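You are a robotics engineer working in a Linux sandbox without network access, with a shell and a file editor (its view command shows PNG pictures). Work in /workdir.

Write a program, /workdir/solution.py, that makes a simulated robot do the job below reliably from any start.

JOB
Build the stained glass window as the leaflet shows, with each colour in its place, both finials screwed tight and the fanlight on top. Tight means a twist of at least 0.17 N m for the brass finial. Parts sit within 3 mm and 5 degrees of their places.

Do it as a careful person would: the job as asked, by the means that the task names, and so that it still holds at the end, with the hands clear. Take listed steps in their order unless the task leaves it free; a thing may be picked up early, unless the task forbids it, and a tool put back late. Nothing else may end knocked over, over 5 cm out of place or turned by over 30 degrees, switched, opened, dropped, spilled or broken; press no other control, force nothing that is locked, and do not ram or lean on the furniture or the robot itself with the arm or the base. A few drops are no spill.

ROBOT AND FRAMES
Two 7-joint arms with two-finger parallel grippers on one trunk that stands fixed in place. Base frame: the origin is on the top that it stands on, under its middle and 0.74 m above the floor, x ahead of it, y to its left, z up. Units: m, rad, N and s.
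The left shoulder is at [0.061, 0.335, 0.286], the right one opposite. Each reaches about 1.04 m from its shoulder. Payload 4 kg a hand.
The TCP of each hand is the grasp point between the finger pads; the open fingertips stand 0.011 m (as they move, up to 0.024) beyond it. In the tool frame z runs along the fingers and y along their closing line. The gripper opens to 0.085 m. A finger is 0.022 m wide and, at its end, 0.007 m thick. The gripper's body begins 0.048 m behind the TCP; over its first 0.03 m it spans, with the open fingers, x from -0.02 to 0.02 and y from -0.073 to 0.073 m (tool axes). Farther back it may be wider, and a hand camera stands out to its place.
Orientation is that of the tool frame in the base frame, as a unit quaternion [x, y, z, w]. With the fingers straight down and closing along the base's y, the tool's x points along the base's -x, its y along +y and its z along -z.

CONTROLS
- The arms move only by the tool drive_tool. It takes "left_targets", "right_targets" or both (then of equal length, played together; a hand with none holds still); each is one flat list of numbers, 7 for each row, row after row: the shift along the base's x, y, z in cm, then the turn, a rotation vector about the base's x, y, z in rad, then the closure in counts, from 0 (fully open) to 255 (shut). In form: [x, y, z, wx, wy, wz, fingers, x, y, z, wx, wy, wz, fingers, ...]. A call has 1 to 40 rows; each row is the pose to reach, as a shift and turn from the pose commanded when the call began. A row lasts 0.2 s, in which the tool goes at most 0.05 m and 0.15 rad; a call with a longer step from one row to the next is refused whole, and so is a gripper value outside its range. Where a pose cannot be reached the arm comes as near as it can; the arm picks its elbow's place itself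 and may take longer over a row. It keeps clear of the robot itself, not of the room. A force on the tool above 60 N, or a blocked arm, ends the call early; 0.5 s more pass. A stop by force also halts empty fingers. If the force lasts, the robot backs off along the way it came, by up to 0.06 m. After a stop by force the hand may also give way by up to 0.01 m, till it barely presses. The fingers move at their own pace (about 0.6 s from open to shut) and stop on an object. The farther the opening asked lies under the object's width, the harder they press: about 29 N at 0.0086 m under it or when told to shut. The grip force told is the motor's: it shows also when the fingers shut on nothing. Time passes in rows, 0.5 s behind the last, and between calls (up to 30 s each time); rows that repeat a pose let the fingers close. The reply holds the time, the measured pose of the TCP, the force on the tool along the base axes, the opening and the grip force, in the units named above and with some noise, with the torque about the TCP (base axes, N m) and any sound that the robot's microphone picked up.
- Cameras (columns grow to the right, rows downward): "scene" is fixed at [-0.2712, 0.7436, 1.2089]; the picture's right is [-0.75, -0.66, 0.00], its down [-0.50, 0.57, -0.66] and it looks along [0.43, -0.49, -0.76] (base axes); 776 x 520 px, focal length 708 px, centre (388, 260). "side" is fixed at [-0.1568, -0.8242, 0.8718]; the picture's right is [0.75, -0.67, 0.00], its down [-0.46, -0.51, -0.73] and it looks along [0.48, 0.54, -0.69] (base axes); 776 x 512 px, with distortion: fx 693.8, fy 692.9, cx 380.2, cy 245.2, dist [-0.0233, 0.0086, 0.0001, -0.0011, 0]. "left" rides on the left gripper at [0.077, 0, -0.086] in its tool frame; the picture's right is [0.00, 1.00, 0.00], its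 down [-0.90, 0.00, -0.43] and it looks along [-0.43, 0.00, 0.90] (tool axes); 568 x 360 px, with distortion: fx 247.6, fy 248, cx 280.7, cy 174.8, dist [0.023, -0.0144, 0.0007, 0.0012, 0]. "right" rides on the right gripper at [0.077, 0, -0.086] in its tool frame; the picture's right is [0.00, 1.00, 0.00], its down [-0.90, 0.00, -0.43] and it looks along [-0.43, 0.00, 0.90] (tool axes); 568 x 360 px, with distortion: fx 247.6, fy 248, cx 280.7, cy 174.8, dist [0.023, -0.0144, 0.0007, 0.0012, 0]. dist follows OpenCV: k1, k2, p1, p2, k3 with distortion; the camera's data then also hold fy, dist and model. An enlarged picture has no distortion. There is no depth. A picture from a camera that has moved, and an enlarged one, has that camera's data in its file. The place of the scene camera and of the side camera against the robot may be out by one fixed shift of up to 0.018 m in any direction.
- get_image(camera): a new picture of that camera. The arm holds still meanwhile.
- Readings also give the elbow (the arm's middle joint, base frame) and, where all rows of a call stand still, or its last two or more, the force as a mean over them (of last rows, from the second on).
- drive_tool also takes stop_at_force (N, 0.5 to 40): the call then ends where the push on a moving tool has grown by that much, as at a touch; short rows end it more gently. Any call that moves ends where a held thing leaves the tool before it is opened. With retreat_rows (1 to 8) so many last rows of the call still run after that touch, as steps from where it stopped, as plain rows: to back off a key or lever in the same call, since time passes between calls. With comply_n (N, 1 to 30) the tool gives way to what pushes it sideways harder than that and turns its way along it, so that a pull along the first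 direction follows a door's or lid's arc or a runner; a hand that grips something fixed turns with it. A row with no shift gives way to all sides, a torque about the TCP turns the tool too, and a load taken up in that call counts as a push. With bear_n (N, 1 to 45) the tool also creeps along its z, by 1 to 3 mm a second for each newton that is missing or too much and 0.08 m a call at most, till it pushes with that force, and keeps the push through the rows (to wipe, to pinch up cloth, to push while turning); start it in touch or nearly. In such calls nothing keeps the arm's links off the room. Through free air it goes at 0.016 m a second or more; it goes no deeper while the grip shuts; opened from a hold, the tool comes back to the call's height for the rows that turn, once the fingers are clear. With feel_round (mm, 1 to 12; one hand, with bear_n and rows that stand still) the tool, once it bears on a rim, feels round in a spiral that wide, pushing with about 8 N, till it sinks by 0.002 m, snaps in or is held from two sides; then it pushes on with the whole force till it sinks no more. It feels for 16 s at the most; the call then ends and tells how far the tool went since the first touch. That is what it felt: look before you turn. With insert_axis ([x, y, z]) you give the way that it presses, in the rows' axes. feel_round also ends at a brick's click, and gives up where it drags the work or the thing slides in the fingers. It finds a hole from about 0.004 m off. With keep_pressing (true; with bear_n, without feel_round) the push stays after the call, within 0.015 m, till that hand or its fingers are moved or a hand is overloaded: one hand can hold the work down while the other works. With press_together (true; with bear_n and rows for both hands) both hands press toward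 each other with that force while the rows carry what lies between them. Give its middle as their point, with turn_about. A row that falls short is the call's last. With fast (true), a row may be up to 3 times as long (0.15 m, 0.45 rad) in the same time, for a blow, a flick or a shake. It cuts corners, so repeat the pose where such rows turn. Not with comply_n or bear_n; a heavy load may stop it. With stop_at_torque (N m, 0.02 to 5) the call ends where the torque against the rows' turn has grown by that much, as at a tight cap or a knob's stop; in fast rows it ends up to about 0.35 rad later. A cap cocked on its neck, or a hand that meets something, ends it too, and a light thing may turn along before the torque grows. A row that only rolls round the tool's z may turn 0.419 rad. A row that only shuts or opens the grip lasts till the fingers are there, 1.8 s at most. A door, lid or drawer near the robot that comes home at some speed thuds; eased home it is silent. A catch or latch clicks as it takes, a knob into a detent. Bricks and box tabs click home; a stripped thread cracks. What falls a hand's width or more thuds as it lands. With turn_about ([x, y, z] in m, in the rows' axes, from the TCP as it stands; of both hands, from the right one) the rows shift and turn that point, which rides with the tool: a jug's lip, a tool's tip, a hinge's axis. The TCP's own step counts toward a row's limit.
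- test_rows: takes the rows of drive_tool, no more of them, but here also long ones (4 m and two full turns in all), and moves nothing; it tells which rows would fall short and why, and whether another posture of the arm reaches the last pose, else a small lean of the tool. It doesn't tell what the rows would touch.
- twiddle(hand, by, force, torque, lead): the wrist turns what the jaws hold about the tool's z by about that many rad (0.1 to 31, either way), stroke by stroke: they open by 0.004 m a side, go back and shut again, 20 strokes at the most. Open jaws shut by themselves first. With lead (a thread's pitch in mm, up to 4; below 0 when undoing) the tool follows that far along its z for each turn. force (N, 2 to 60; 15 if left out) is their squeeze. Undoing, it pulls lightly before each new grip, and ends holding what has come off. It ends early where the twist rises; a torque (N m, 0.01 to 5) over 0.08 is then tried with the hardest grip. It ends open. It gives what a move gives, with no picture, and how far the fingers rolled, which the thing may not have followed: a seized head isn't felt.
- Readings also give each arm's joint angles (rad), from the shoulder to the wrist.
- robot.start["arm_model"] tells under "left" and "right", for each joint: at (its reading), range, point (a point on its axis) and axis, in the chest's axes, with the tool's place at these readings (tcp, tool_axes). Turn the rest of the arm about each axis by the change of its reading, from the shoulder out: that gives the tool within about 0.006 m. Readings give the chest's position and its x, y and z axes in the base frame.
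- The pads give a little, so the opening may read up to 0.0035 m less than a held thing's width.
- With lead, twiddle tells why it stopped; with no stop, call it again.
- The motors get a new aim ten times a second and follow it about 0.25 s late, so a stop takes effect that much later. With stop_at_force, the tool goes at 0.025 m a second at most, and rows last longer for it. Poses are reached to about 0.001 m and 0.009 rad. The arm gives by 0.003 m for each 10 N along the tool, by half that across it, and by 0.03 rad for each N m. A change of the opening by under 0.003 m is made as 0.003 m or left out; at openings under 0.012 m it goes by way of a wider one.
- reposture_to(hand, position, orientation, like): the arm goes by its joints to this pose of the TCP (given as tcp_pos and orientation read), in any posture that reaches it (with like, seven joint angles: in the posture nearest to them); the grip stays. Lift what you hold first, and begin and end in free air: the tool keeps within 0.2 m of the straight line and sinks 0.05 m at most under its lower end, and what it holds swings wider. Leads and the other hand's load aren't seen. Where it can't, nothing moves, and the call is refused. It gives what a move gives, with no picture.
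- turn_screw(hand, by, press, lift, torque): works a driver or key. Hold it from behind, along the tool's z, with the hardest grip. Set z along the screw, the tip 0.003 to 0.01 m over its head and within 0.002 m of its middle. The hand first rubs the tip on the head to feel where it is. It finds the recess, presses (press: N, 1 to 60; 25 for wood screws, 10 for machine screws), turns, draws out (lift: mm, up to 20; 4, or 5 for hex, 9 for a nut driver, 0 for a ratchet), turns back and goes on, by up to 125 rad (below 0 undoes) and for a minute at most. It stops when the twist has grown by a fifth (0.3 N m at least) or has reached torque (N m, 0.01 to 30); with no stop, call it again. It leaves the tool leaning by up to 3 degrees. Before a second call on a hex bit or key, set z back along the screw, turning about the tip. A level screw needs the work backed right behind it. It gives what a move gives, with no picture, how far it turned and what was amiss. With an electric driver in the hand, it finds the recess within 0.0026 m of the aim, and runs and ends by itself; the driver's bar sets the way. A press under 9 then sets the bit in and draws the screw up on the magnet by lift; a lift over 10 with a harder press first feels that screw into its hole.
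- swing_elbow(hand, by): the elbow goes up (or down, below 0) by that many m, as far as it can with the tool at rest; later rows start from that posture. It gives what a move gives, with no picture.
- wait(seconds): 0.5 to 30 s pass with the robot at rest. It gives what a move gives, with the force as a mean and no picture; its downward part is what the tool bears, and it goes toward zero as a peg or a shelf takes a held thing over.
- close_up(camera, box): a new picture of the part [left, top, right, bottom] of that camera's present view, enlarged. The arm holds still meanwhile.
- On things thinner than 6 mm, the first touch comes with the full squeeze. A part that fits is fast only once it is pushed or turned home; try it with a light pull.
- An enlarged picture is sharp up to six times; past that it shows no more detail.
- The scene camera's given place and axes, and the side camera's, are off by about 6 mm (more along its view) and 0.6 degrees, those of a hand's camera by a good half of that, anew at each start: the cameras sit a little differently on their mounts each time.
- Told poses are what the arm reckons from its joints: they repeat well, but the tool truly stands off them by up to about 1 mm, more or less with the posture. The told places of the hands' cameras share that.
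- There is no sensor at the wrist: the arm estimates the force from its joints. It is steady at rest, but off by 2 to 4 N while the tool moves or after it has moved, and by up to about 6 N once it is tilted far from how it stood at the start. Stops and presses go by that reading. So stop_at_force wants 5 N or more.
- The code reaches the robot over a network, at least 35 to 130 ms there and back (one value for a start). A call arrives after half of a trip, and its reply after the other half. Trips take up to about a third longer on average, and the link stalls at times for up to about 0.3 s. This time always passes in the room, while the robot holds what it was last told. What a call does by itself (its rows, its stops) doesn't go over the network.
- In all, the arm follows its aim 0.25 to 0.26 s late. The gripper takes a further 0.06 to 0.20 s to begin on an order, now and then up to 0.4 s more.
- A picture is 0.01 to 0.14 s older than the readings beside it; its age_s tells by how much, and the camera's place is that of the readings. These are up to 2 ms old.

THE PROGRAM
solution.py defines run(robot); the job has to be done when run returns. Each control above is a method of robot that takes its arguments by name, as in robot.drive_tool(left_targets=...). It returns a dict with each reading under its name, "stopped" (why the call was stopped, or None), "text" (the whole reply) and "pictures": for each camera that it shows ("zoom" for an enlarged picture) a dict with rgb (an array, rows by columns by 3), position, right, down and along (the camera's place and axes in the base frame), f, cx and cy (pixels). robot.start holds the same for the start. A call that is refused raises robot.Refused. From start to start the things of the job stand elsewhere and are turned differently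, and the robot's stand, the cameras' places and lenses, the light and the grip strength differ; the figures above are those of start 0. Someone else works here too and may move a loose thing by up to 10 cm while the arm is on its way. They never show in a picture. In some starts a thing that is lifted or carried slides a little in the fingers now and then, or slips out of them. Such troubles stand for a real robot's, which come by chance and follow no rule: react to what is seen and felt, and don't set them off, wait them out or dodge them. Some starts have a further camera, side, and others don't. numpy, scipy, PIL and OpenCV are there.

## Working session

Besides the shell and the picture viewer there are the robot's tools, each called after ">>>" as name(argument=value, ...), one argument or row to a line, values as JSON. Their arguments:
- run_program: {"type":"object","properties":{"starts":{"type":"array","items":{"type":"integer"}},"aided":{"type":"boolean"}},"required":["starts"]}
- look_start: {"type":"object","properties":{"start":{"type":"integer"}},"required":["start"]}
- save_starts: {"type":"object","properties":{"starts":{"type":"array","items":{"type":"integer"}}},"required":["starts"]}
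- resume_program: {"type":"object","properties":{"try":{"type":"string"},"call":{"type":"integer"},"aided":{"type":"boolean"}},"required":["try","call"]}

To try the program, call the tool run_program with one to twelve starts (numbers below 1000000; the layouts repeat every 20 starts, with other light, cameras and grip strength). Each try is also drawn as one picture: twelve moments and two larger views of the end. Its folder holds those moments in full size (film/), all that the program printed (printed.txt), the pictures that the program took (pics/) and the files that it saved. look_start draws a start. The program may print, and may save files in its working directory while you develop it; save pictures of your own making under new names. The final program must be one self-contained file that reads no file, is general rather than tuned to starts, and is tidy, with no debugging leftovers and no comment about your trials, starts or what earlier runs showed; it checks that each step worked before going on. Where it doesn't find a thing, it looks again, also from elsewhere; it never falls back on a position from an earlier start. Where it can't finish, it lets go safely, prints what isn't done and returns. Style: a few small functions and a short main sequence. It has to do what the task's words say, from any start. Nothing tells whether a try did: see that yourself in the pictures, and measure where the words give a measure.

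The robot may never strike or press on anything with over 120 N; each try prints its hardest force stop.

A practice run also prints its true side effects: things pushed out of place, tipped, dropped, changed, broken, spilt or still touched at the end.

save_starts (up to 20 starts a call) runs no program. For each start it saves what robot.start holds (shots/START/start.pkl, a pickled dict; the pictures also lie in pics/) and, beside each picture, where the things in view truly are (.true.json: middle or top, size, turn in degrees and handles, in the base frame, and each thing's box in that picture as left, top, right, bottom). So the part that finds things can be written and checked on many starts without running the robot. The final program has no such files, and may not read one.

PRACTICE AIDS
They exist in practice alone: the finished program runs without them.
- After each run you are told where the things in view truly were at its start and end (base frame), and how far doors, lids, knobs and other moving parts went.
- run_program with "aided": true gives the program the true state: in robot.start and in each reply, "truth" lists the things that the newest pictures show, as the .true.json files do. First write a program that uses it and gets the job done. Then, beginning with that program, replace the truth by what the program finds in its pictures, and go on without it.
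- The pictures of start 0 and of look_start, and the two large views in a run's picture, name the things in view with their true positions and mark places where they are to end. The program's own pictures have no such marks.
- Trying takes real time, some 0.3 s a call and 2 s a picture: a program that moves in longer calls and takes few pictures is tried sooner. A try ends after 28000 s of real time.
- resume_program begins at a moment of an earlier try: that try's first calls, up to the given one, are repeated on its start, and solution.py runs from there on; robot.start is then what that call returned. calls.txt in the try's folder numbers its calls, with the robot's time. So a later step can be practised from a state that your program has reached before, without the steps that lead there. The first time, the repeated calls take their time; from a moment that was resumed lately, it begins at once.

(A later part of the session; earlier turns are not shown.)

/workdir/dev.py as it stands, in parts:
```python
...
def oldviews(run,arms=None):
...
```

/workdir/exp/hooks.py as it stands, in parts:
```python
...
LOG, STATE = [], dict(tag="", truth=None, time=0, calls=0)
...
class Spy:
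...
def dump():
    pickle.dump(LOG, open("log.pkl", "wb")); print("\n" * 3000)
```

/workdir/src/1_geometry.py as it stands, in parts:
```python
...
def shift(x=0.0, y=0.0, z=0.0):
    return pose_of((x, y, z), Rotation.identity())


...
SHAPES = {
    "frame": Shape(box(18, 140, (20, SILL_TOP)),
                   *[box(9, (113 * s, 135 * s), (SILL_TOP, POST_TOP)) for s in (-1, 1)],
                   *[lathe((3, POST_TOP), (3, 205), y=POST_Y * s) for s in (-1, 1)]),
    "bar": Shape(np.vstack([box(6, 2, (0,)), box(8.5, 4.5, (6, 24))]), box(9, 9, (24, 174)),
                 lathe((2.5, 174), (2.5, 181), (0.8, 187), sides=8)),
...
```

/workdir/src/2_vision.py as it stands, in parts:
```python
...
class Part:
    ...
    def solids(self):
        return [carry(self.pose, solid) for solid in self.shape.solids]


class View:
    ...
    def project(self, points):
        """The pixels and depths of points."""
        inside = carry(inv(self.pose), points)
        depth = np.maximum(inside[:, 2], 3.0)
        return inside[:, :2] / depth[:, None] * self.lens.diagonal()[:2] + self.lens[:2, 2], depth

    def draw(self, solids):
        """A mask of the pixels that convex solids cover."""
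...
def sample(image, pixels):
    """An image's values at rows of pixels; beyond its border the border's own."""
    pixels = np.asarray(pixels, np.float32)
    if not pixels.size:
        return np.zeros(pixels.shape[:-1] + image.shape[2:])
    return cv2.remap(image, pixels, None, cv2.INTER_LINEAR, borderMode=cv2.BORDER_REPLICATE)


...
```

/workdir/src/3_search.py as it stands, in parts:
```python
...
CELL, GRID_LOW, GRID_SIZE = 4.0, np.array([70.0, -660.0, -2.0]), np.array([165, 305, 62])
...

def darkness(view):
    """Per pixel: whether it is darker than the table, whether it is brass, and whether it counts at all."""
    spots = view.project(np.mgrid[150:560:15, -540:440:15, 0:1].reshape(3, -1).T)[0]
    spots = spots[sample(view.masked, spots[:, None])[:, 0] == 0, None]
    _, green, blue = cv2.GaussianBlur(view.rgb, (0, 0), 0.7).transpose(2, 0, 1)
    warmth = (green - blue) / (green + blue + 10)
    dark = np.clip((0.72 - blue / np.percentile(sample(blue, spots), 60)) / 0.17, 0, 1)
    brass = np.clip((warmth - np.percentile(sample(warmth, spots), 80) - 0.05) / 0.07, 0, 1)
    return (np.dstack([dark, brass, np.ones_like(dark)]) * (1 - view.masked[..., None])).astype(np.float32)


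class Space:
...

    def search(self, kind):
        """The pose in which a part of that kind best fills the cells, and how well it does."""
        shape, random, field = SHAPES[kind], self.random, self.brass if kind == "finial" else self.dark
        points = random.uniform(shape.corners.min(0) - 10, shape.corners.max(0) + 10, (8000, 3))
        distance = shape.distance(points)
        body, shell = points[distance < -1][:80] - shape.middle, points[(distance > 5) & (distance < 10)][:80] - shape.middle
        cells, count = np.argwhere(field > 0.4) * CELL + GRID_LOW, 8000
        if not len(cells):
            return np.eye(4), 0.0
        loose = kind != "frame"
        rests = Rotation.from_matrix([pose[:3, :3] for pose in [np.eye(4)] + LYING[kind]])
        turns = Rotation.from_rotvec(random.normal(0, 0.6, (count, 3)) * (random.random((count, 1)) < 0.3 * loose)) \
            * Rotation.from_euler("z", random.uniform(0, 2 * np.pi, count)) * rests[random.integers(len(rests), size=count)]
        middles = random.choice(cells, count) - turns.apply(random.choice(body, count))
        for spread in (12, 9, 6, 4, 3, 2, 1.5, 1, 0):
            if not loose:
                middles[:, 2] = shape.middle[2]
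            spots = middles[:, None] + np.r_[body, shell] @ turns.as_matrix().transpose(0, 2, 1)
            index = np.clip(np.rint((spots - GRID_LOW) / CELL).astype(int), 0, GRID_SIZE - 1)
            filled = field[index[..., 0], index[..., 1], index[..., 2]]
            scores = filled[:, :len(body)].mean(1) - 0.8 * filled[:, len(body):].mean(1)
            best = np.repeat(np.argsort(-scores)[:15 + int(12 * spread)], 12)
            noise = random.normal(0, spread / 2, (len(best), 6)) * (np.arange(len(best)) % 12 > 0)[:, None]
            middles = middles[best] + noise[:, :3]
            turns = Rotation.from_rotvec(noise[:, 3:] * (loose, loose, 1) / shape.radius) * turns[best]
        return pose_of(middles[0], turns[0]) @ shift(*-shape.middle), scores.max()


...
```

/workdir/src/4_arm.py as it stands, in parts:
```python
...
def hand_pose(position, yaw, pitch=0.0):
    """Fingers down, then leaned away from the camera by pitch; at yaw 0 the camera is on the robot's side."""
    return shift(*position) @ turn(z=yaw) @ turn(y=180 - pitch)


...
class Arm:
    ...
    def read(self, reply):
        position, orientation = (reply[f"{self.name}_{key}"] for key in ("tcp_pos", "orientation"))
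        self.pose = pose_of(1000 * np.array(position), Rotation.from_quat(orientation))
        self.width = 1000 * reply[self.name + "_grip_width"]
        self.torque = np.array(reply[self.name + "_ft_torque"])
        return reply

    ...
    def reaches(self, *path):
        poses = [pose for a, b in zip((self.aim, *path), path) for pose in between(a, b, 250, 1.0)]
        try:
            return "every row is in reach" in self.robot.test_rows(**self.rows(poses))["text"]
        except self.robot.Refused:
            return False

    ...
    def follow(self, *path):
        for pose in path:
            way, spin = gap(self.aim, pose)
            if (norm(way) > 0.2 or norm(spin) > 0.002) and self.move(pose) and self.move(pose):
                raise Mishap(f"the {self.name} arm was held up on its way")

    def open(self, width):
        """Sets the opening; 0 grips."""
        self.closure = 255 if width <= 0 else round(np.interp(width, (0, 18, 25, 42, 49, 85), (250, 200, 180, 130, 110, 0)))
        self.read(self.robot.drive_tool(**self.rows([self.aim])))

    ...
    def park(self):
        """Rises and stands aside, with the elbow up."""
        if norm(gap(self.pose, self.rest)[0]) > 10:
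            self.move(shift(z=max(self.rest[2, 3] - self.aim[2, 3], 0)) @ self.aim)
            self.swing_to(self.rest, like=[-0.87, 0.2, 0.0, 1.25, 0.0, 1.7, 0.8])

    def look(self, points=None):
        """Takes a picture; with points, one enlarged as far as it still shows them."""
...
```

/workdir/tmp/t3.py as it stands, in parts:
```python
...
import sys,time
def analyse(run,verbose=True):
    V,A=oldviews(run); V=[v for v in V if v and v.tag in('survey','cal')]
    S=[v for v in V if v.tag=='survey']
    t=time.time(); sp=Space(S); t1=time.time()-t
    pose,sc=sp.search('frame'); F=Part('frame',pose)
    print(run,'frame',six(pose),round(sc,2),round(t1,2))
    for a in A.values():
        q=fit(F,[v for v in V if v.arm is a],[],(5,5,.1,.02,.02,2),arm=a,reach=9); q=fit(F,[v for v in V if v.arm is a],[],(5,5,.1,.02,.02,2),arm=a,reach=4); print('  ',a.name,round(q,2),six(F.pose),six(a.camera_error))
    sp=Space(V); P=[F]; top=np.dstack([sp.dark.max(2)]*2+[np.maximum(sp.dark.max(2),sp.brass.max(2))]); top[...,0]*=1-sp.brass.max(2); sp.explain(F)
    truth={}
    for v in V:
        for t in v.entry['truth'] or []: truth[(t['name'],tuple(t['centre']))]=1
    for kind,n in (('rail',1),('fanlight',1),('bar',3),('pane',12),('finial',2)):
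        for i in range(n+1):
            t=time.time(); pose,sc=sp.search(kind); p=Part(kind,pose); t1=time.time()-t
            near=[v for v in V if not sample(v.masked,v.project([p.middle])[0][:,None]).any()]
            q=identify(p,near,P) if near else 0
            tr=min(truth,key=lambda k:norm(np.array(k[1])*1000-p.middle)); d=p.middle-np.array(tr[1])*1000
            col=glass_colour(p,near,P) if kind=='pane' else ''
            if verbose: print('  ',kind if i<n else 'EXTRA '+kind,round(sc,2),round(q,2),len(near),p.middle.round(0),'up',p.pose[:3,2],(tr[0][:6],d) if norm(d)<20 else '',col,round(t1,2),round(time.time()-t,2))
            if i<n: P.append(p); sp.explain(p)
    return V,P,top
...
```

View /workdir/tmp/a.png

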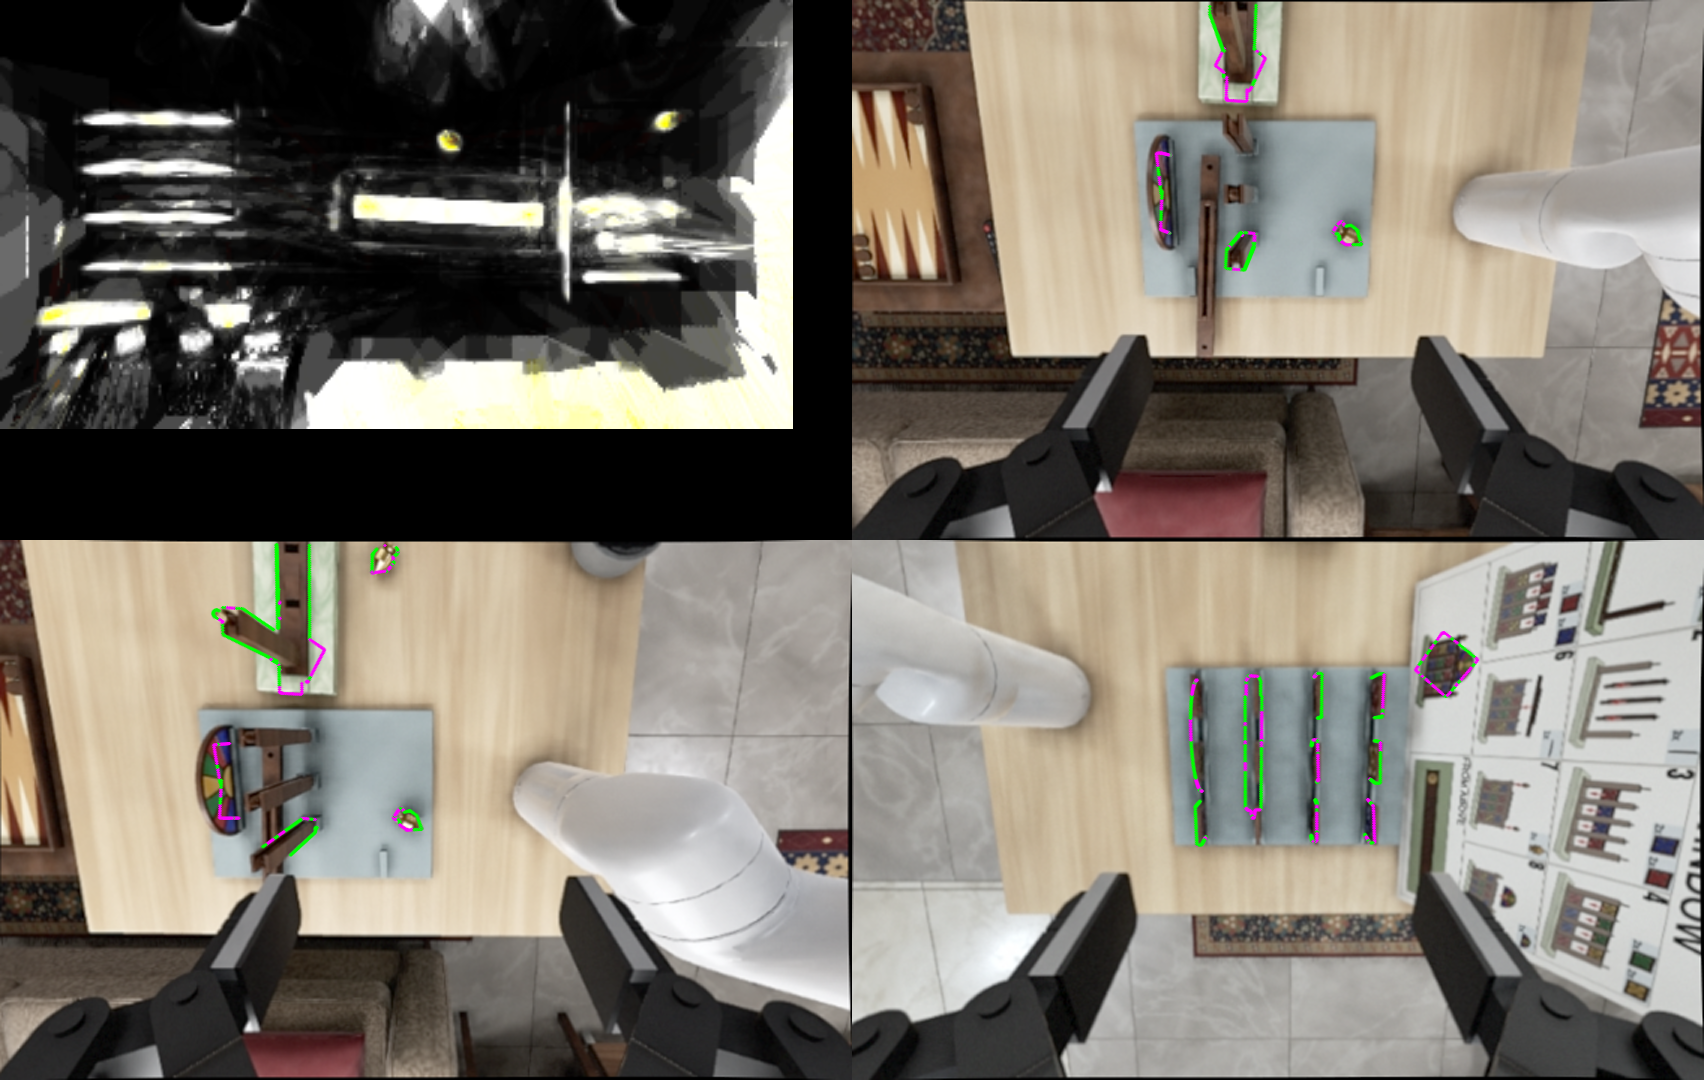

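```bash
cd /workdir && cat > exp/s1.py <<'E'
def run(robot):
    robot = Spy(robot)
    arms = [Arm(robot, n) for n in ("left", "right")]
    try:
        for a in arms: a.park()
        for a in arms:
            STATE["tag"] = "survey"
            far = 440 if a.side > 0 else 540
            for k, y in enumerate(np.linspace(far, 0, 9)):
                x = (340, 150, 540)[k % 3]
                p = hand_pose((x + 70 * (x < 200) * (y < 200), (y + 30) * a.side, 390), 180 - 90 * a.side, -15)
                if a.reaches(p): a.follow(p); a.look()
                else: print("no", k, STATE["why"][:200])
            F = [t for t in STATE["truth"] if "frame" in t["name"]][0]["centre"]
            STATE["tag"] = "cal"
            for yaw, dx, dy in ((90, 100, -50), (90, -80, -50), (180, 40, 0), (270, -80, 50), (270, 100, 50)):
                a.follow(hand_pose((1000 * F[0] + dx, 1000 * F[1] + dy * a.side, 290), 180 + (yaw - 180) * a.side)); a.look()
            a.park()
    finally: dump()
E
./mk s1
```

```text
(no output)
```

>>> run_program(
  starts=[2,7,10,13,16,19],
  aided=true,
)

```text
start 2: the program ran to its end; ended at 116 s after 84 calls; force stops 0; side effects: none; picture: runs/013_start2/film.png
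truly, at the start (base frame, m): orosi window frame middle [0.393, 0.028, 0.103], turned -93.0 degrees; grooved bar middle [0.39, 0.37, 0.102], turned -90.0 degrees; grooved bar middle [0.39, 0.31, 0.102], turned -90.0 degrees; grooved bar middle [0.39, 0.25, 0.102], turned -90.0 degrees; red pane middle [0.405, -0.42, 0.033], turned -90.0 degrees; blue pane middle [0.405, -0.5, 0.033], turned -90.0 degrees; blue pane middle [0.48, -0.5, 0.033], turned -90.0 degrees; red pane middle [0.48, -0.34, 0.033], turned -90.0 degrees; yellow pane middle [0.33, -0.34, 0.033], turned -90.0 degrees; green pane middle [0.255, -0.42, 0.033], turned -90.0 degrees; green pane middle [0.33, -0.42, 0.033], turned -90.0 degrees; yellow pane middle [0.48, -0.42, 0.033], turned -90.0 degrees; blue pane middle [0.405, -0.34, 0.033], turned -90.0 degrees; red pane middle [0.255, -0.34, 0.033], turned -90.0 degrees; red pane middle [0.33, -0.5, 0.033], turned -90.0 degrees; blue pane middle [0.255, -0.5, 0.033], turned -90.0 degrees
truly, at the end (base frame, m): orosi window frame middle [0.393, 0.028, 0.103], turned -93.0 degrees; grooved bar middle [0.39, 0.37, 0.102], turned -90.0 degrees; grooved bar middle [0.39, 0.31, 0.102], turned -90.0 degrees; grooved bar middle [0.39, 0.25, 0.102], turned -90.0 degrees; red pane middle [0.405, -0.42, 0.033], turned -90.0 degrees; blue pane middle [0.405, -0.5, 0.033], turned -90.0 degrees; blue pane middle [0.48, -0.5, 0.033], turned -90.0 degrees; red pane middle [0.48, -0.34, 0.033], turned -90.0 degrees; yellow pane middle [0.33, -0.34, 0.033], turned -90.0 degrees; green pane middle [0.255, -0.42, 0.033], turned -90.0 degrees; green pane middle [0.33, -0.42, 0.033], turned -90.0 degrees; yellow pane middle [0.48, -0.42, 0.033], turned -90.0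 degrees; blue pane middle [0.405, -0.34, 0.033], turned -90.0 degrees; red pane middle [0.255, -0.34, 0.033], turned -90.0 degrees; red pane middle [0.33, -0.5, 0.033], turned -90.0 degrees; blue pane middle [0.255, -0.5, 0.033], turned -90.0 degrees

start 7: the program ran to its end; ended at 109 s after 84 calls; force stops 0; side effects: none; picture: runs/013_start7/film.png
truly, at the start (base frame, m): orosi window frame middle [0.28, 0.02, 0.103], turned -90.0 degrees; grooved bar middle [0.29, 0.37, 0.102], turned -90.0 degrees; grooved bar middle [0.29, 0.31, 0.102], turned -90.0 degrees; grooved bar middle [0.29, 0.25, 0.102], turned -90.0 degrees; red pane middle [0.316, -0.423, 0.033], turned -90.0 degrees; blue pane middle [0.317, -0.503, 0.033], turned -90.0 degrees; blue pane middle [0.392, -0.502, 0.033], turned -90.0 degrees; red pane middle [0.391, -0.342, 0.033], turned -90.0 degrees; yellow pane middle [0.241, -0.343, 0.033], turned -90.0 degrees; green pane middle [0.166, -0.424, 0.033], turned -90.0 degrees; green pane middle [0.241, -0.423, 0.033], turned -90.0 degrees; yellow pane middle [0.391, -0.422, 0.033], turned -90.0 degrees; blue pane middle [0.316, -0.343, 0.033], turned -90.0 degrees; red pane middle [0.165, -0.344, 0.033], turned -90.0 degrees; red pane middle [0.242, -0.503, 0.033], turned -90.0 degrees; blue pane middle [0.167, -0.504, 0.033], turned -90.0 degrees
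truly, at the end (base frame, m): orosi window frame middle [0.28, 0.02, 0.103], turned -90.0 degrees; grooved bar middle [0.29, 0.37, 0.102], turned -90.0 degrees; grooved bar middle [0.29, 0.31, 0.102], turned -90.0 degrees; grooved bar middle [0.29, 0.25, 0.102], turned -90.0 degrees; red pane middle [0.316, -0.423, 0.033], turned -90.0 degrees; blue pane middle [0.317, -0.503, 0.033], turned -90.0 degrees; blue pane middle [0.392, -0.502, 0.033], turned -90.0 degrees; red pane middle [0.391, -0.342, 0.033], turned -90.0 degrees; yellow pane middle [0.241, -0.343, 0.033], turned -90.0 degrees; green pane middle [0.166, -0.424, 0.033], turned -90.0 degrees; green pane middle [0.241, -0.423, 0.033], turned -90.0 degrees; yellow pane middle [0.391, -0.422, 0.033], turned -90.0 degrees; blue pane middle [0.316, -0.343, 0.033], turned -90.0 degrees; red pane middle [0.165, -0.344, 0.033], turned -90.0 degrees; red pane middle [0.242, -0.503, 0.033], turned -90.0 degrees; blue pane middle [0.167, -0.504, 0.033], turned -90.0 degrees

start 10: the program ran to its end; ended at 111 s after 84 calls; force stops 0; side effects: none; picture: runs/013_start10/film.png
truly, at the start (base frame, m): orosi window frame middle [0.385, 0.019, 0.103], turned -89.0 degrees; grooved bar middle [0.39, 0.37, 0.102], turned -90.0 degrees; grooved bar middle [0.39, 0.31, 0.102], turned -90.0 degrees; grooved bar middle [0.39, 0.25, 0.102], turned -90.0 degrees; red pane middle [0.405, -0.42, 0.033], turned -90.0 degrees; blue pane middle [0.405, -0.5, 0.033], turned -90.0 degrees; blue pane middle [0.48, -0.5, 0.033], turned -90.0 degrees; red pane middle [0.48, -0.34, 0.033], turned -90.0 degrees; yellow pane middle [0.33, -0.34, 0.033], turned -90.0 degrees; green pane middle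 [0.255, -0.42, 0.033], turned -90.0 degrees; green pane middle [0.33, -0.42, 0.033], turned -90.0 degrees; yellow pane middle [0.48, -0.42, 0.033], turned -90.0 degrees; blue pane middle [0.405, -0.34, 0.033], turned -90.0 degrees; red pane middle [0.255, -0.34, 0.033], turned -90.0 degrees; red pane middle [0.33, -0.5, 0.033], turned -90.0 degrees; blue pane middle [0.254, -0.5, 0.033], turned -90.0 degrees
truly, at the end (base frame, m): orosi window frame middle [0.385, 0.019, 0.103], turned -89.0 degrees; grooved bar middle [0.39, 0.37, 0.102], turned -90.0 degrees; grooved bar middle [0.39, 0.31, 0.102], turned -90.0 degrees; grooved bar middle [0.39, 0.25, 0.102], turned -90.0 degrees; red pane middle [0.405, -0.42, 0.033], turned -90.0 degrees; blue pane middle [0.405, -0.5, 0.033], turned -90.0 degrees; blue pane middle [0.48, -0.5, 0.033], turned -90.0 degrees; red pane middle [0.48, -0.34, 0.033], turned -90.0 degrees; yellow pane middle [0.33, -0.34, 0.033], turned -90.0 degrees; green pane middle [0.255, -0.42, 0.033], turned -90.0 degrees; green pane middle [0.33, -0.42, 0.033], turned -90.0 degrees; yellow pane middle [0.48, -0.42, 0.033], turned -90.0 degrees; blue pane middle [0.405, -0.34, 0.033], turned -90.0 degrees; red pane middle [0.255, -0.34, 0.033], turned -90.0 degrees; red pane middle [0.33, -0.5, 0.033], turned -90.0 degrees; blue pane middle [0.254, -0.5, 0.033], turned -90.0 degrees

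start 13: the program ran to its end; ended at 106 s after 84 calls; force stops 0; side effects: none; picture: runs/013_start13/film.png
truly, at the start (base frame, m): orosi window frame middle [0.33, 0.02, 0.103], turned -90.0 degrees; grooved bar middle [0.34, 0.37, 0.102], turned -90.0 degrees; grooved bar middle [0.34, 0.31, 0.102], turned -90.0 degrees; grooved bar middle [0.34, 0.25, 0.102], turned -90.0 degrees; red pane middle [0.355, -0.42, 0.033], turned -90.0 degrees; blue pane middle [0.355, -0.5, 0.033], turned -90.0 degrees; blue pane middle [0.43, -0.5, 0.033], turned -90.0 degrees; red pane middle [0.43, -0.34, 0.033], turned -90.0 degrees; yellow pane middle [0.28, -0.34, 0.033], turned -90.0 degrees; green pane middle [0.205, -0.42, 0.033], turned -90.0 degrees; green pane middle [0.28, -0.42, 0.033], turned -90.0 degrees; yellow pane middle [0.43, -0.42, 0.033], turned -90.0 degrees; blue pane middle [0.355, -0.34, 0.033], turned -90.0 degrees; red pane middle [0.205, -0.34, 0.033], turned -90.0 degrees; red pane middle [0.28, -0.5, 0.033], turned -90.0 degrees; blue pane middle [0.204, -0.5, 0.033], turned -90.0 degrees
truly, at the end (base frame, m): orosi window frame middle [0.33, 0.02, 0.103], turned -90.0 degrees; grooved bar middle [0.34, 0.37, 0.102], turned -90.0 degrees; grooved bar middle [0.34, 0.31, 0.102], turned -90.0 degrees; grooved bar middle [0.34, 0.25, 0.102], turned -90.0 degrees; red pane middle [0.355, -0.42, 0.033], turned -90.0 degrees; blue pane middle [0.355, -0.5, 0.033], turned -90.0 degrees; blue pane middle [0.43, -0.5, 0.033], turned -90.0 degrees; red pane middle [0.43, -0.34, 0.033], turned -90.0 degrees; yellow pane middle [0.28, -0.34, 0.033], turned -90.0 degrees; green pane middle [0.205, -0.42, 0.033],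 turned -90.0 degrees; green pane middle [0.28, -0.42, 0.033], turned -90.0 degrees; yellow pane middle [0.43, -0.42, 0.033], turned -90.0 degrees; blue pane middle [0.355, -0.34, 0.033], turned -90.0 degrees; red pane middle [0.205, -0.34, 0.033], turned -90.0 degrees; red pane middle [0.28, -0.5, 0.033], turned -90.0 degrees; blue pane middle [0.204, -0.5, 0.033], turned -90.0 degrees

start 16: the program ran to its end; ended at 107 s after 84 calls; force stops 0; side effects: none; picture: runs/013_start16/film.png
truly, at the start (base frame, m): orosi window frame middle [0.38, 0.02, 0.103], turned -90.0 degrees; grooved bar middle [0.39, 0.37, 0.102], turned -90.0 degrees; grooved bar middle [0.39, 0.31, 0.102], turned -90.0 degrees; grooved bar middle [0.39, 0.25, 0.102], turned -90.0 degrees; red pane middle [0.405, -0.417, 0.033], turned -89.0 degrees; blue pane middle [0.407, -0.497, 0.033], turned -89.0 degrees; blue pane middle [0.482, -0.496, 0.033], turned -89.0 degrees; red pane middle [0.478, -0.336, 0.033], turned -89.0 degrees; yellow pane middle [0.328, -0.339, 0.033], turned -89.0 degrees; green pane middle [0.255, -0.421, 0.033], turned -89.0 degrees; green pane middle [0.33, -0.419, 0.033], turned -89.0 degrees; yellow pane middle [0.48, -0.416, 0.033], turned -89.0 degrees; blue pane middle [0.403, -0.337, 0.033], turned -89.0 degrees; red pane middle [0.253, -0.341, 0.033], turned -89.0 degrees; red pane middle [0.332, -0.499, 0.033], turned -89.0 degrees; blue pane middle [0.257, -0.501, 0.033], turned -89.0 degrees
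truly, at the end (base frame, m): orosi window frame middle [0.38, 0.02, 0.103], turned -90.0 degrees; grooved bar middle [0.39, 0.37, 0.102], turned -90.0 degrees; grooved bar middle [0.39, 0.31, 0.102], turned -90.0 degrees; grooved bar middle [0.39, 0.25, 0.102], turned -90.0 degrees; red pane middle [0.405, -0.417, 0.033], turned -89.0 degrees; blue pane middle [0.407, -0.497, 0.033], turned -89.0 degrees; blue pane middle [0.482, -0.496, 0.033], turned -89.0 degrees; red pane middle [0.478, -0.336, 0.033], turned -89.0 degrees; yellow pane middle [0.328, -0.339, 0.033], turned -89.0 degrees; green pane middle [0.255, -0.421, 0.033], turned -89.0 degrees; green pane middle [0.33, -0.419, 0.033], turned -89.0 degrees; yellow pane middle [0.48, -0.416, 0.033], turned -89.0 degrees; blue pane middle [0.403, -0.337, 0.033], turned -89.0 degrees; red pane middle [0.253, -0.341, 0.033], turned -89.0 degrees; red pane middle [0.332, -0.499, 0.033], turned -89.0 degrees; blue pane middle [0.257, -0.501, 0.033], turned -89.0 degrees

start 19: the program ran to its end; ended at 112 s after 84 calls; force stops 0; side effects: none; picture: runs/013_start19/film.png
truly, at the start (base frame, m): orosi window frame middle [0.38, 0.02, 0.103], turned -90.0 degrees; grooved bar middle [0.39, 0.37, 0.102], turned -90.0 degrees; grooved bar middle [0.39, 0.31, 0.102], turned -90.0 degrees; grooved bar middle [0.39, 0.25, 0.102], turned -90.0 degrees; red pane middle [0.418, -0.422, 0.033], turned -90.0 degrees; blue pane middle [0.418, -0.502, 0.033], turned -90.0 degrees; blue pane middle [0.493, -0.502, 0.033], turned -90.0 degrees; red pane middle [0.493, -0.342, 0.033], turned -90.0 degrees; yellow pane middle [0.343, -0.342, 0.033], turned -90.0 degrees; green pane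 middle [0.267, -0.422, 0.033], turned -90.0 degrees; green pane middle [0.343, -0.422, 0.033], turned -90.0 degrees; yellow pane middle [0.493, -0.422, 0.033], turned -90.0 degrees; blue pane middle [0.418, -0.342, 0.033], turned -90.0 degrees; red pane middle [0.267, -0.342, 0.033], turned -90.0 degrees; red pane middle [0.343, -0.502, 0.033], turned -90.0 degrees; blue pane middle [0.267, -0.502, 0.033], turned -90.0 degrees
truly, at the end (base frame, m): orosi window frame middle [0.38, 0.02, 0.103], turned -90.0 degrees; grooved bar middle [0.39, 0.37, 0.102], turned -90.0 degrees; grooved bar middle [0.39, 0.31, 0.102], turned -90.0 degrees; grooved bar middle [0.39, 0.25, 0.102], turned -90.0 degrees; red pane middle [0.418, -0.422, 0.033], turned -90.0 degrees; blue pane middle [0.418, -0.502, 0.033], turned -90.0 degrees; blue pane middle [0.493, -0.502, 0.033], turned -90.0 degrees; red pane middle [0.493, -0.342, 0.033], turned -90.0 degrees; yellow pane middle [0.343, -0.342, 0.033], turned -90.0 degrees; green pane middle [0.267, -0.422, 0.033], turned -90.0 degrees; green pane middle [0.343, -0.422, 0.033], turned -90.0 degrees; yellow pane middle [0.493, -0.422, 0.033], turned -90.0 degrees; blue pane middle [0.418, -0.342, 0.033], turned -90.0 degrees; red pane middle [0.267, -0.342, 0.033], turned -90.0 degrees; red pane middle [0.343, -0.502, 0.033], turned -90.0 degrees; blue pane middle [0.267, -0.502, 0.033], turned -90.0 degrees
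```

```bash
cd /workdir && python3 - <<'E'
s=open('src/3_search.py').read()
i=s.index('def darkness'); j=s.index('    def search')
s=s[:i]+'''def tones(view):
    """Per pixel: whether it is dark, is brass, is bare table, and counts at all."""
    spots = view.project(np.mgrid[150:560:15, -540:440:15, 0:1].reshape(3, -1).T)[0]
    spots = spots[sample(view.masked, spots[:, None])[:, 0] == 0, None]
    _, green, blue = cv2.GaussianBlur(view.rgb, (0, 0), 0.7).transpose(2, 0, 1)
    warmth = (green - blue) / (green + blue + 10)
    warmth -= np.percentile(sample(warmth, spots), 80)
    dark = np.clip((0.65 - blue / np.percentile(sample(blue, spots), 60)) / 0.15, 0, 1)
    layers = [cv2.dilate(dark, np.ones((3, 3))), np.clip((warmth - 0.05) / 0.07, 0, 1),
              (dark == 0) & (warmth > -0.05), np.ones_like(dark)]
    return (np.dstack(layers) * (1 - view.masked[..., None])).astype(np.float32)


def level_of(view, image, level):
    """An image of a view, laid on one level of the grid."""
    plane = view.lens @ inv(view.pose)[:3] @ shift(*GRID_LOW) @ [[0, CELL, 0], [CELL, 0, 0], [0, 0, CELL * level], [0, 0, 1]]
    return cv2.warpPerspective(image, plane, tuple(GRID_SIZE[1::-1]), flags=cv2.INTER_LINEAR | cv2.WARP_INVERSE_MAP)


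def filling(votes):
    """From summed tones, how surely cells are filled by something dark, and by brass."""
    dark, brass, _, counted = np.moveaxis(votes, -1, 0)
    return np.exp(0.5 * (dark - counted)) * np.clip(dark / 3, 0, 1) ** 2, (brass / np.maximum(counted, 3)) ** 2


class Space:
    """Cells over the table, each with how well several views agree that a part fills it."""

    def __init__(self, views):
        self.views, self.random = views, np.random.default_rng(0)
        images = [tones(view) for view in views]
        ground = sum(level_of(view, image, 0.5) for view, image in zip(views, images))
        bare = cv2.morphologyEx((ground[..., 2] > 0.6 * ground[..., 3] + 0.3).astype(np.uint8), cv2.MORPH_OPEN, np.ones((3, 3)))
        _, labels, stats, _ = cv2.connectedComponentsWithStats(bare)
        top = np.argwhere(labels == 1 + stats[1:, cv2.CC_STAT_AREA].argmax()) * CELL + GRID_LOW[:2]
        self.table = np.c_[cv2.convexHull(top.astype(np.float32))[:, 0], np.zeros(len(cv2.convexHull(top.astype(np.float32))))]
        images = [image * view.draw([self.table])[..., None] for view, image in zip(views, images)]
        levels = [sum(level_of(view, image, level) for view, image in zip(views, images)) for level in range(GRID_SIZE[2])]
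        self.cells = np.argwhere(np.maximum(*filling(np.stack(levels, 2)))[1:-1, 1:-1, 1:-1] > 0.1) + 1
        self.pixels = [np.clip(view.project(self.cells * CELL + GRID_LOW)[0].round().astype(int), 0, np.array(view.blue.shape[::-1]) - 1)
                       for view in views]
        self.votes = np.array([image[rows, columns] for image, (columns, rows) in zip(images, map(np.transpose, self.pixels))])

    def explain(self, part):
        """Takes back the votes of the pixels that a known part accounts for."""
        for view, votes, pixels in zip(self.views, self.votes, self.pixels):
            covered = cv2.dilate(view.draw(part.solids()), np.ones((5, 5)))
            votes[covered[pixels[:, 1], pixels[:, 0]] > 0] = 0

'''+s[j:]
s=s.replace('''shape, random, field = SHAPES[kind], self.random, self.brass if kind == "finial" else self.dark
''','''shape, random, field = SHAPES[kind], self.random, np.zeros(GRID_SIZE, np.float32)
        field[tuple(self.cells.T)] = filling(self.votes.sum(0))[kind == "finial"]
''')
open('src/3_search.py','w').write(s)
s=open('tmp/t3.py').read()
s=s.replace("top=np.dstack([sp.dark.max(2)]*2+[np.maximum(sp.dark.max(2),sp.brass.max(2))]); top[...,0]*=1-sp.brass.max(2); sp.explain(F)","sp.explain(F); top=topview(sp)")
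s=s.replace("def analyse","""def topview(sp):
    f=np.zeros((2,*GRID_SIZE)); f[(slice(None),*sp.cells.T)]=filling(sp.votes.sum(0)); d,b=f.max(3); d2,b2=f.max(1)
    d,b=np.vstack([d,d2.T[::-1]]),np.vstack([b,b2.T[::-1]])
    top=np.dstack([d*(1-b),d,np.maximum(d,b)]).copy(); cv2.polylines(top,[((sp.table-GRID_LOW)[:,1::-1]/CELL).astype(np.int32)],True,(0,1,0)); return top
def analyse""")
open('tmp/t3.py','w').write(s)
E
./py tmp/t3.py 013_start2
```

```text
013_start2 frame [389.5   34.34  -0.     0.     0.    -2.98] 0.7 1.41
   left 0.81 [393.15  29.54   0.01  -0.     0.01  -2.72] [-2.69 -0.15 -1.85  0.34 -0.29 -0.14]
   right 0.86 [392.77  28.02   0.01   0.    -0.    -2.68] [ 0.16 -0.67  7.01 -0.   -0.11 -0.14]
   rail 0.64 0.43 10 [ 324. -438.   12.] up [-1.   -0.01 -0.01]   0.12 0.38
   EXTRA rail 0.75 0.43 12 [ 401. -436.   15.] up [0.01 0.01 1.  ]   0.12 0.44
   fanlight 0.92 0.46 13 [495. 307.  41.] up [-0.04  0.01  1.  ]   0.11 0.18
   EXTRA fanlight 0.8 0.42 12 [ 480. -375.   32.] up [-0.02  0.06  1.  ]   0.11 0.18
   bar 0.87 0.39 12 [ 403. -446.   15.] up [ 0.04 -1.    0.04]   0.11 0.41
   bar 0.82 0.57 10 [391. 371. 111.] up [0. 0. 1.] ('groove', array([0.75, 1.28, 9.23]))  0.11 0.37
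   bar 0.85 0.36 11 [ 254. -393.   15.] up [-0.03 -1.   -0.05]   0.11 0.44
   EXTRA bar 0.79 0.58 14 [390. 251.  96.] up [0.   0.01 1.  ] ('groove', array([ 0.11,  0.5 , -6.44]))  0.11 0.55
   pane 0.96 0.71 13 [ 480. -339.   31.] up [-0.   -0.04  1.  ] ('red pa', array([ 0.02,  0.6 , -1.56])) ('red', array([170.95,   9.15,   0.17])) 0.12 0.2
   pane 0.92 0.63 12 [ 480. -421.   31.] up [0.02 0.03 1.  ] ('yellow', array([-0.26, -1.2 , -1.98])) ('yellow', array([205.67, 125.99,   0.  ])) 0.11 0.19
   pane 0.93 0.83 14 [ 405. -342.   31.] up [0.02 0.01 1.  ] ('blue p', array([-0.28, -1.74, -1.61])) ('blue', array([ 17.77,   1.01, 100.14])) 0.12 0.22
   pane 0.89 0.9 7 [ 255. -501.   32.] up [0.02 0.02 1.  ] ('blue p', array([-0.44, -1.28, -1.08])) ('blue', array([ 2.9 ,  0.1 , 43.08])) 0.11 0.16
   pane 0.89 0.88 6 [ 480. -501.   32.] up [0.   0.01 1.  ] ('blue p', array([-0.01, -1.06, -0.84])) ('blue', array([ 5.43,  3.6 , 87.22])) 0.11 0.16
   pane 0.81 0.36 8 [ 555. -299.   36.] up [ 0.46 -0.34  0.82]  ('yellow', array([95.1 , 46.86,  7.92])) 0.11 0.17
   pane 0.78 0.28 8 [ 547. -318.   40.] up [0.09 0.45 0.89]  ('yellow', array([60.29, 40.13, 16.57])) 0.11 0.17
   pane 0.81 0.34 4 [ 553. -561.   31.] up [-0.41 -0.16  0.9 ]  ('yellow', array([41.17, 25.08,  0.  ])) 0.11 0.15
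   pane 0.8 0.46 5 [ 553. -466.   50.] up [-0.06  0.75  0.66]  ('yellow', array([66.18, 29.21,  0.  ])) 0.11 0.15
   pane 0.79 0.34 19 [418. 210.   6.] up [-0.06 -0.57  0.82]  ('yellow', array([289.58, 168.25,   2.85])) 0.11 0.27
   pane 0.75 0.23 15 [387. 250.  26.] up [-0.23 -0.1   0.97]  ('yellow', array([82.86, 33.67,  7.65])) 0.11 0.23
   pane 0.72 0.16 15 [383. 305.  24.] up [-0.32 -0.09  0.94]  ('yellow', array([96.42, 47.36, 19.81])) 0.11 0.24
   EXTRA pane 0.73 0.23 14 [397. 248.  90.] up [ 0.03 -0.    1.  ] ('groove', array([  7.16,  -1.96, -11.64])) ('yellow', array([273.83,  96.95,   4.49])) 0.11 0.23
   finial 0.58 0.58 18 [285.  34.  13.] up [0.61 0.79 0.12]   0.11 1.62
   finial 0.58 0.61 11 [252. 366.  21.] up [-0.77  0.62 -0.15]   0.11 1.04
   EXTRA finial 0.28 0.54 8 [ 561. -307.   76.] up [ 0.7  -0.68 -0.22]   0.11 0.83
```

View /workdir/tmp/a.png

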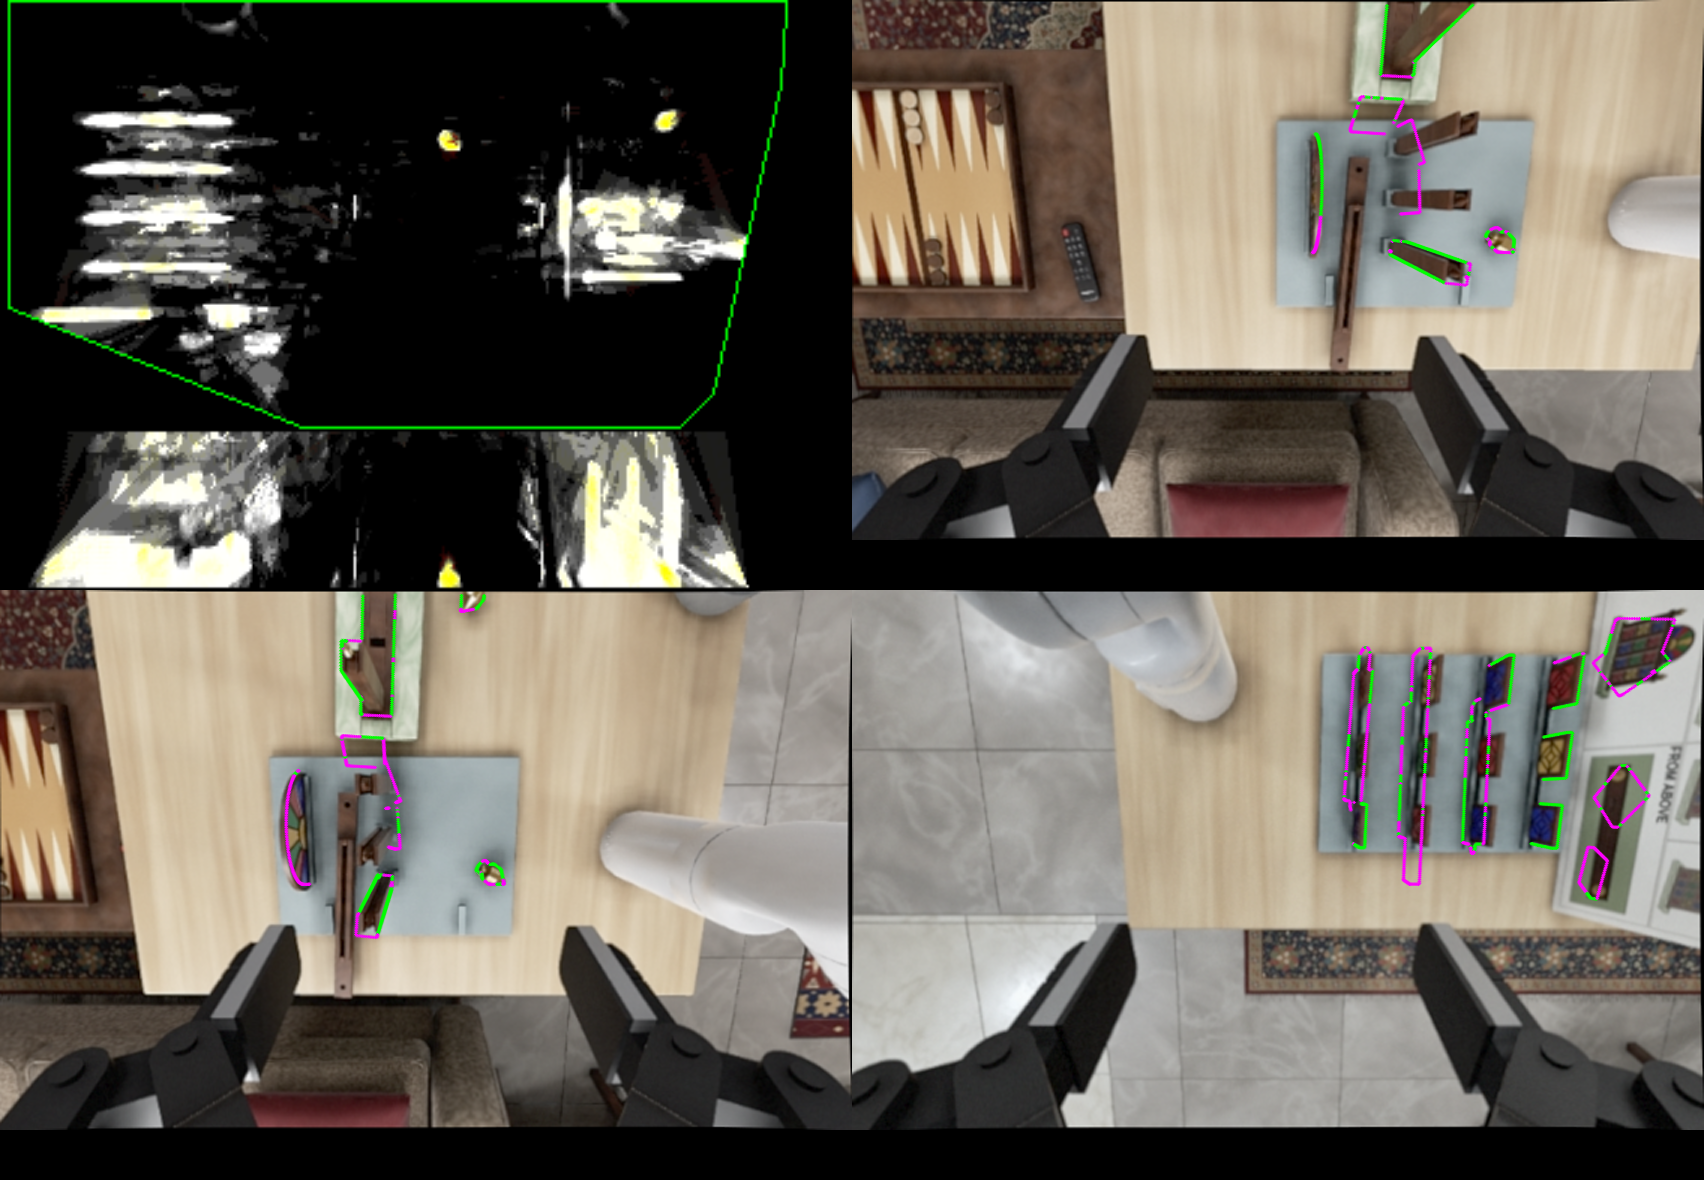

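```bash
cd /workdir && cat > tmp/t4.py <<'E'
from dev import *
for run in ['013_start%d'%i for i in (2,7,10,13,16,19)]:
    V,A=oldviews(run); V=[v for v in V if v and v.tag in('survey',)]
    T={}
    for v in V:
        for t in v.entry['truth'] or []: T[(t['name'],tuple(t['centre']))]=1
    P=np.array([k[1] for k in T if 'pane' in k[0]])*1000; F=[np.array(k[1])*1000 for k in T if 'frame' in k[0]][0]; B=np.array([k[1] for k in T if 'bar' in k[0]])*1000
    x1=P[:,0].max(); ym=P[:,1].mean()
    spots=dict(table=[(F[0]+dx,F[1]+dy,0) for dx in(-120,120,200) for dy in(-100,0,100)],far=[(F[0]+220,y,0) for y in (300,400,450)],rack=[(x1-37-75*k,ym+dy,8) for k in range(3) for dy in(-60,0,60)],
      slot=[(x1-75*k,ym+dy,10) for k in range(4) for dy in(-40,40)],leaf=[(x1+52,ym+dy,12) for dy in(-150,-100,40,150)],slab=[(F[0]+s*35,F[1]+dy,20) for s in(-1,1) for dy in(-50,0,50)],
      sill=[(F[0],F[1]+dy,30) for dy in(-30,30,90,-90)],bar=[b+(0,0,dz) for b in B for dz in(-40,0,40)],pane=[p+(0,0,8) for p in P],gap=[(F[0],F[1]+172,0)],floor=[(-300,y,-740) for y in (-300,0,300)])
    out={k:[] for k in spots}
    for v in V:
        g=v.project(np.mgrid[150:560:15, -540:440:15, 0:1].reshape(3, -1).T)[0]; g=g[sample(v.masked,g[:,None])[:,0]==0,None]
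        im=cv2.GaussianBlur(v.rgb,(0,0),.7); c=sample(im,g)[:,0]; w=(c[:,0]-c[:,2])/(c[:,0]+c[:,2]+10); br=c.sum(1)>np.percentile(c.sum(1),35)
        ref=np.median(c[br&(w>np.percentile(w[br],65))],0)
        for k,s in spots.items():
            px=v.project(s)[0][:,None]; ok=sample(v.masked,px)[:,0]==0
            out[k]+=list(sample(im,px)[ok,0]/ref)
    print(run,ref)
    if run[-1] in '279':
      for k,c in out.items():
        c=np.array(c)
        if len(c): print('   %6s'%k,'b',np.percentile(c[:,2],(10,50,90)),'r/g',np.percentile(c[:,0]/c[:,1],(10,50,90)),'b/g',np.percentile(c[:,2]/c[:,1],(10,50,90)))
E
./py tmp/t4.py
```

```text
013_start2 [169.32 147.22 113.05]
    table b [0.78 1.06 1.18] r/g [0.95 0.98 1.04] b/g [0.94 1.02 1.05]
      far b [1.   1.11 1.28] r/g [0.95 0.99 1.01] b/g [0.99 1.01 1.08]
     rack b [0.92 1.08 1.17] r/g [0.75 0.76 0.78] b/g [1.28 1.33 1.35]
     slot b [0.32 0.45 0.74] r/g [0.7  0.76 0.91] b/g [1.24 1.32 1.35]
     leaf b [0.86 1.1  1.22] r/g [0.81 0.85 0.91] b/g [1.19 1.25 1.31]
     slab b [1.15 1.39 1.49] r/g [0.78 0.8  0.81] b/g [1.07 1.12 1.14]
     sill b [0.21 0.24 0.29] r/g [1.31 1.38 1.43] b/g [0.9  0.94 0.98]
      bar b [0.03 0.11 0.21] r/g [1.14 1.47 1.91] b/g [0.62 0.84 1.05]
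     pane b [0.13 0.26 0.48] r/g [0.95 1.16 2.09] b/g [0.77 1.12 1.69]
      gap b [0.27 0.7  1.24] r/g [0.8  0.9  1.06] b/g [0.84 1.01 1.1 ]
    floor b [0.77 0.98 1.21] r/g [0.87 0.99 1.02] b/g [0.98 1.01 1.29]
013_start7 [193.31 162.76 124.82]
    table b [1.   1.12 1.2 ] r/g [0.95 0.97 1.  ] b/g [1.   1.02 1.05]
      far b [0.98 1.14 1.34] r/g [0.95 0.98 1.01] b/g [1.   1.03 1.1 ]
     rack b [0.7  1.11 1.19] r/g [0.75 0.76 0.89] b/g [1.05 1.33 1.35]
     slot b [0.18 0.43 0.89] r/g [0.73 0.77 1.  ] b/g [1.06 1.31 1.36]
     leaf b [0.83 1.12 1.44] r/g [0.83 0.87 0.95] b/g [1.09 1.23 1.29]
     slab b [1.22 1.39 1.51] r/g [0.78 0.8  0.81] b/g [1.08 1.12 1.14]
     sill b [0.2  0.26 0.3 ] r/g [1.31 1.37 1.44] b/g [0.9  0.94 0.99]
      bar b [0.06 0.14 0.34] r/g [1.11 1.36 1.86] b/g [0.59 0.92 1.09]
     pane b [0.13 0.23 0.42] r/g [0.99 1.21 1.92] b/g [0.7  1.04 1.85]
      gap b [0.29 0.35 1.05] r/g [0.87 1.06 1.1 ] b/g [0.83 0.88 1.1 ]
    floor b [0.21 0.86 1.05] r/g [0.88 1.01 1.07] b/g [0.94 0.99 1.27]
013_start10 [192.7  161.82 121.64]
013_start13 [193.25 169.5  131.27]
013_start16 [176.25 146.55 111.67]
013_start19 [168.56 139.24 106.32]
    table b [1.   1.12 1.22] r/g [0.95 0.97 1.  ] b/g [1.   1.03 1.05]
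      far b [0.96 1.07 1.29] r/g [0.95 0.99 1.01] b/g [0.98 1.01 1.07]
     rack b [0.97 1.08 1.19] r/g [0.75 0.76 0.78] b/g [1.27 1.34 1.36]
     slot b [0.16 0.65 1.01] r/g [0.69 0.76 0.93] b/g [1.25 1.33 1.39]
     leaf b [1.   1.23 1.45] r/g [0.85 0.87 0.88] b/g [1.22 1.26 1.28]
     slab b [1.22 1.37 1.49] r/g [0.79 0.81 0.82] b/g [1.08 1.11 1.14]
     sill b [0.21 0.25 0.29] r/g [1.33 1.39 1.44] b/g [0.9  0.93 0.98]
      bar b [0.02 0.09 0.24] r/g [1.11 1.56 2.47] b/g [0.57 0.78 1.1 ]
     pane b [0.11 0.3  0.77] r/g [0.86 1.09 1.54] b/g [0.82 1.21 1.6 ]
      gap b [0.32 1.11 1.33] r/g [0.81 0.85 1.05] b/g [0.85 1.06 1.13]
    floor b [0.83 0.96 1.25] r/g [0.86 1.   1.02] b/g [0.98 1.01 1.3 ]
```

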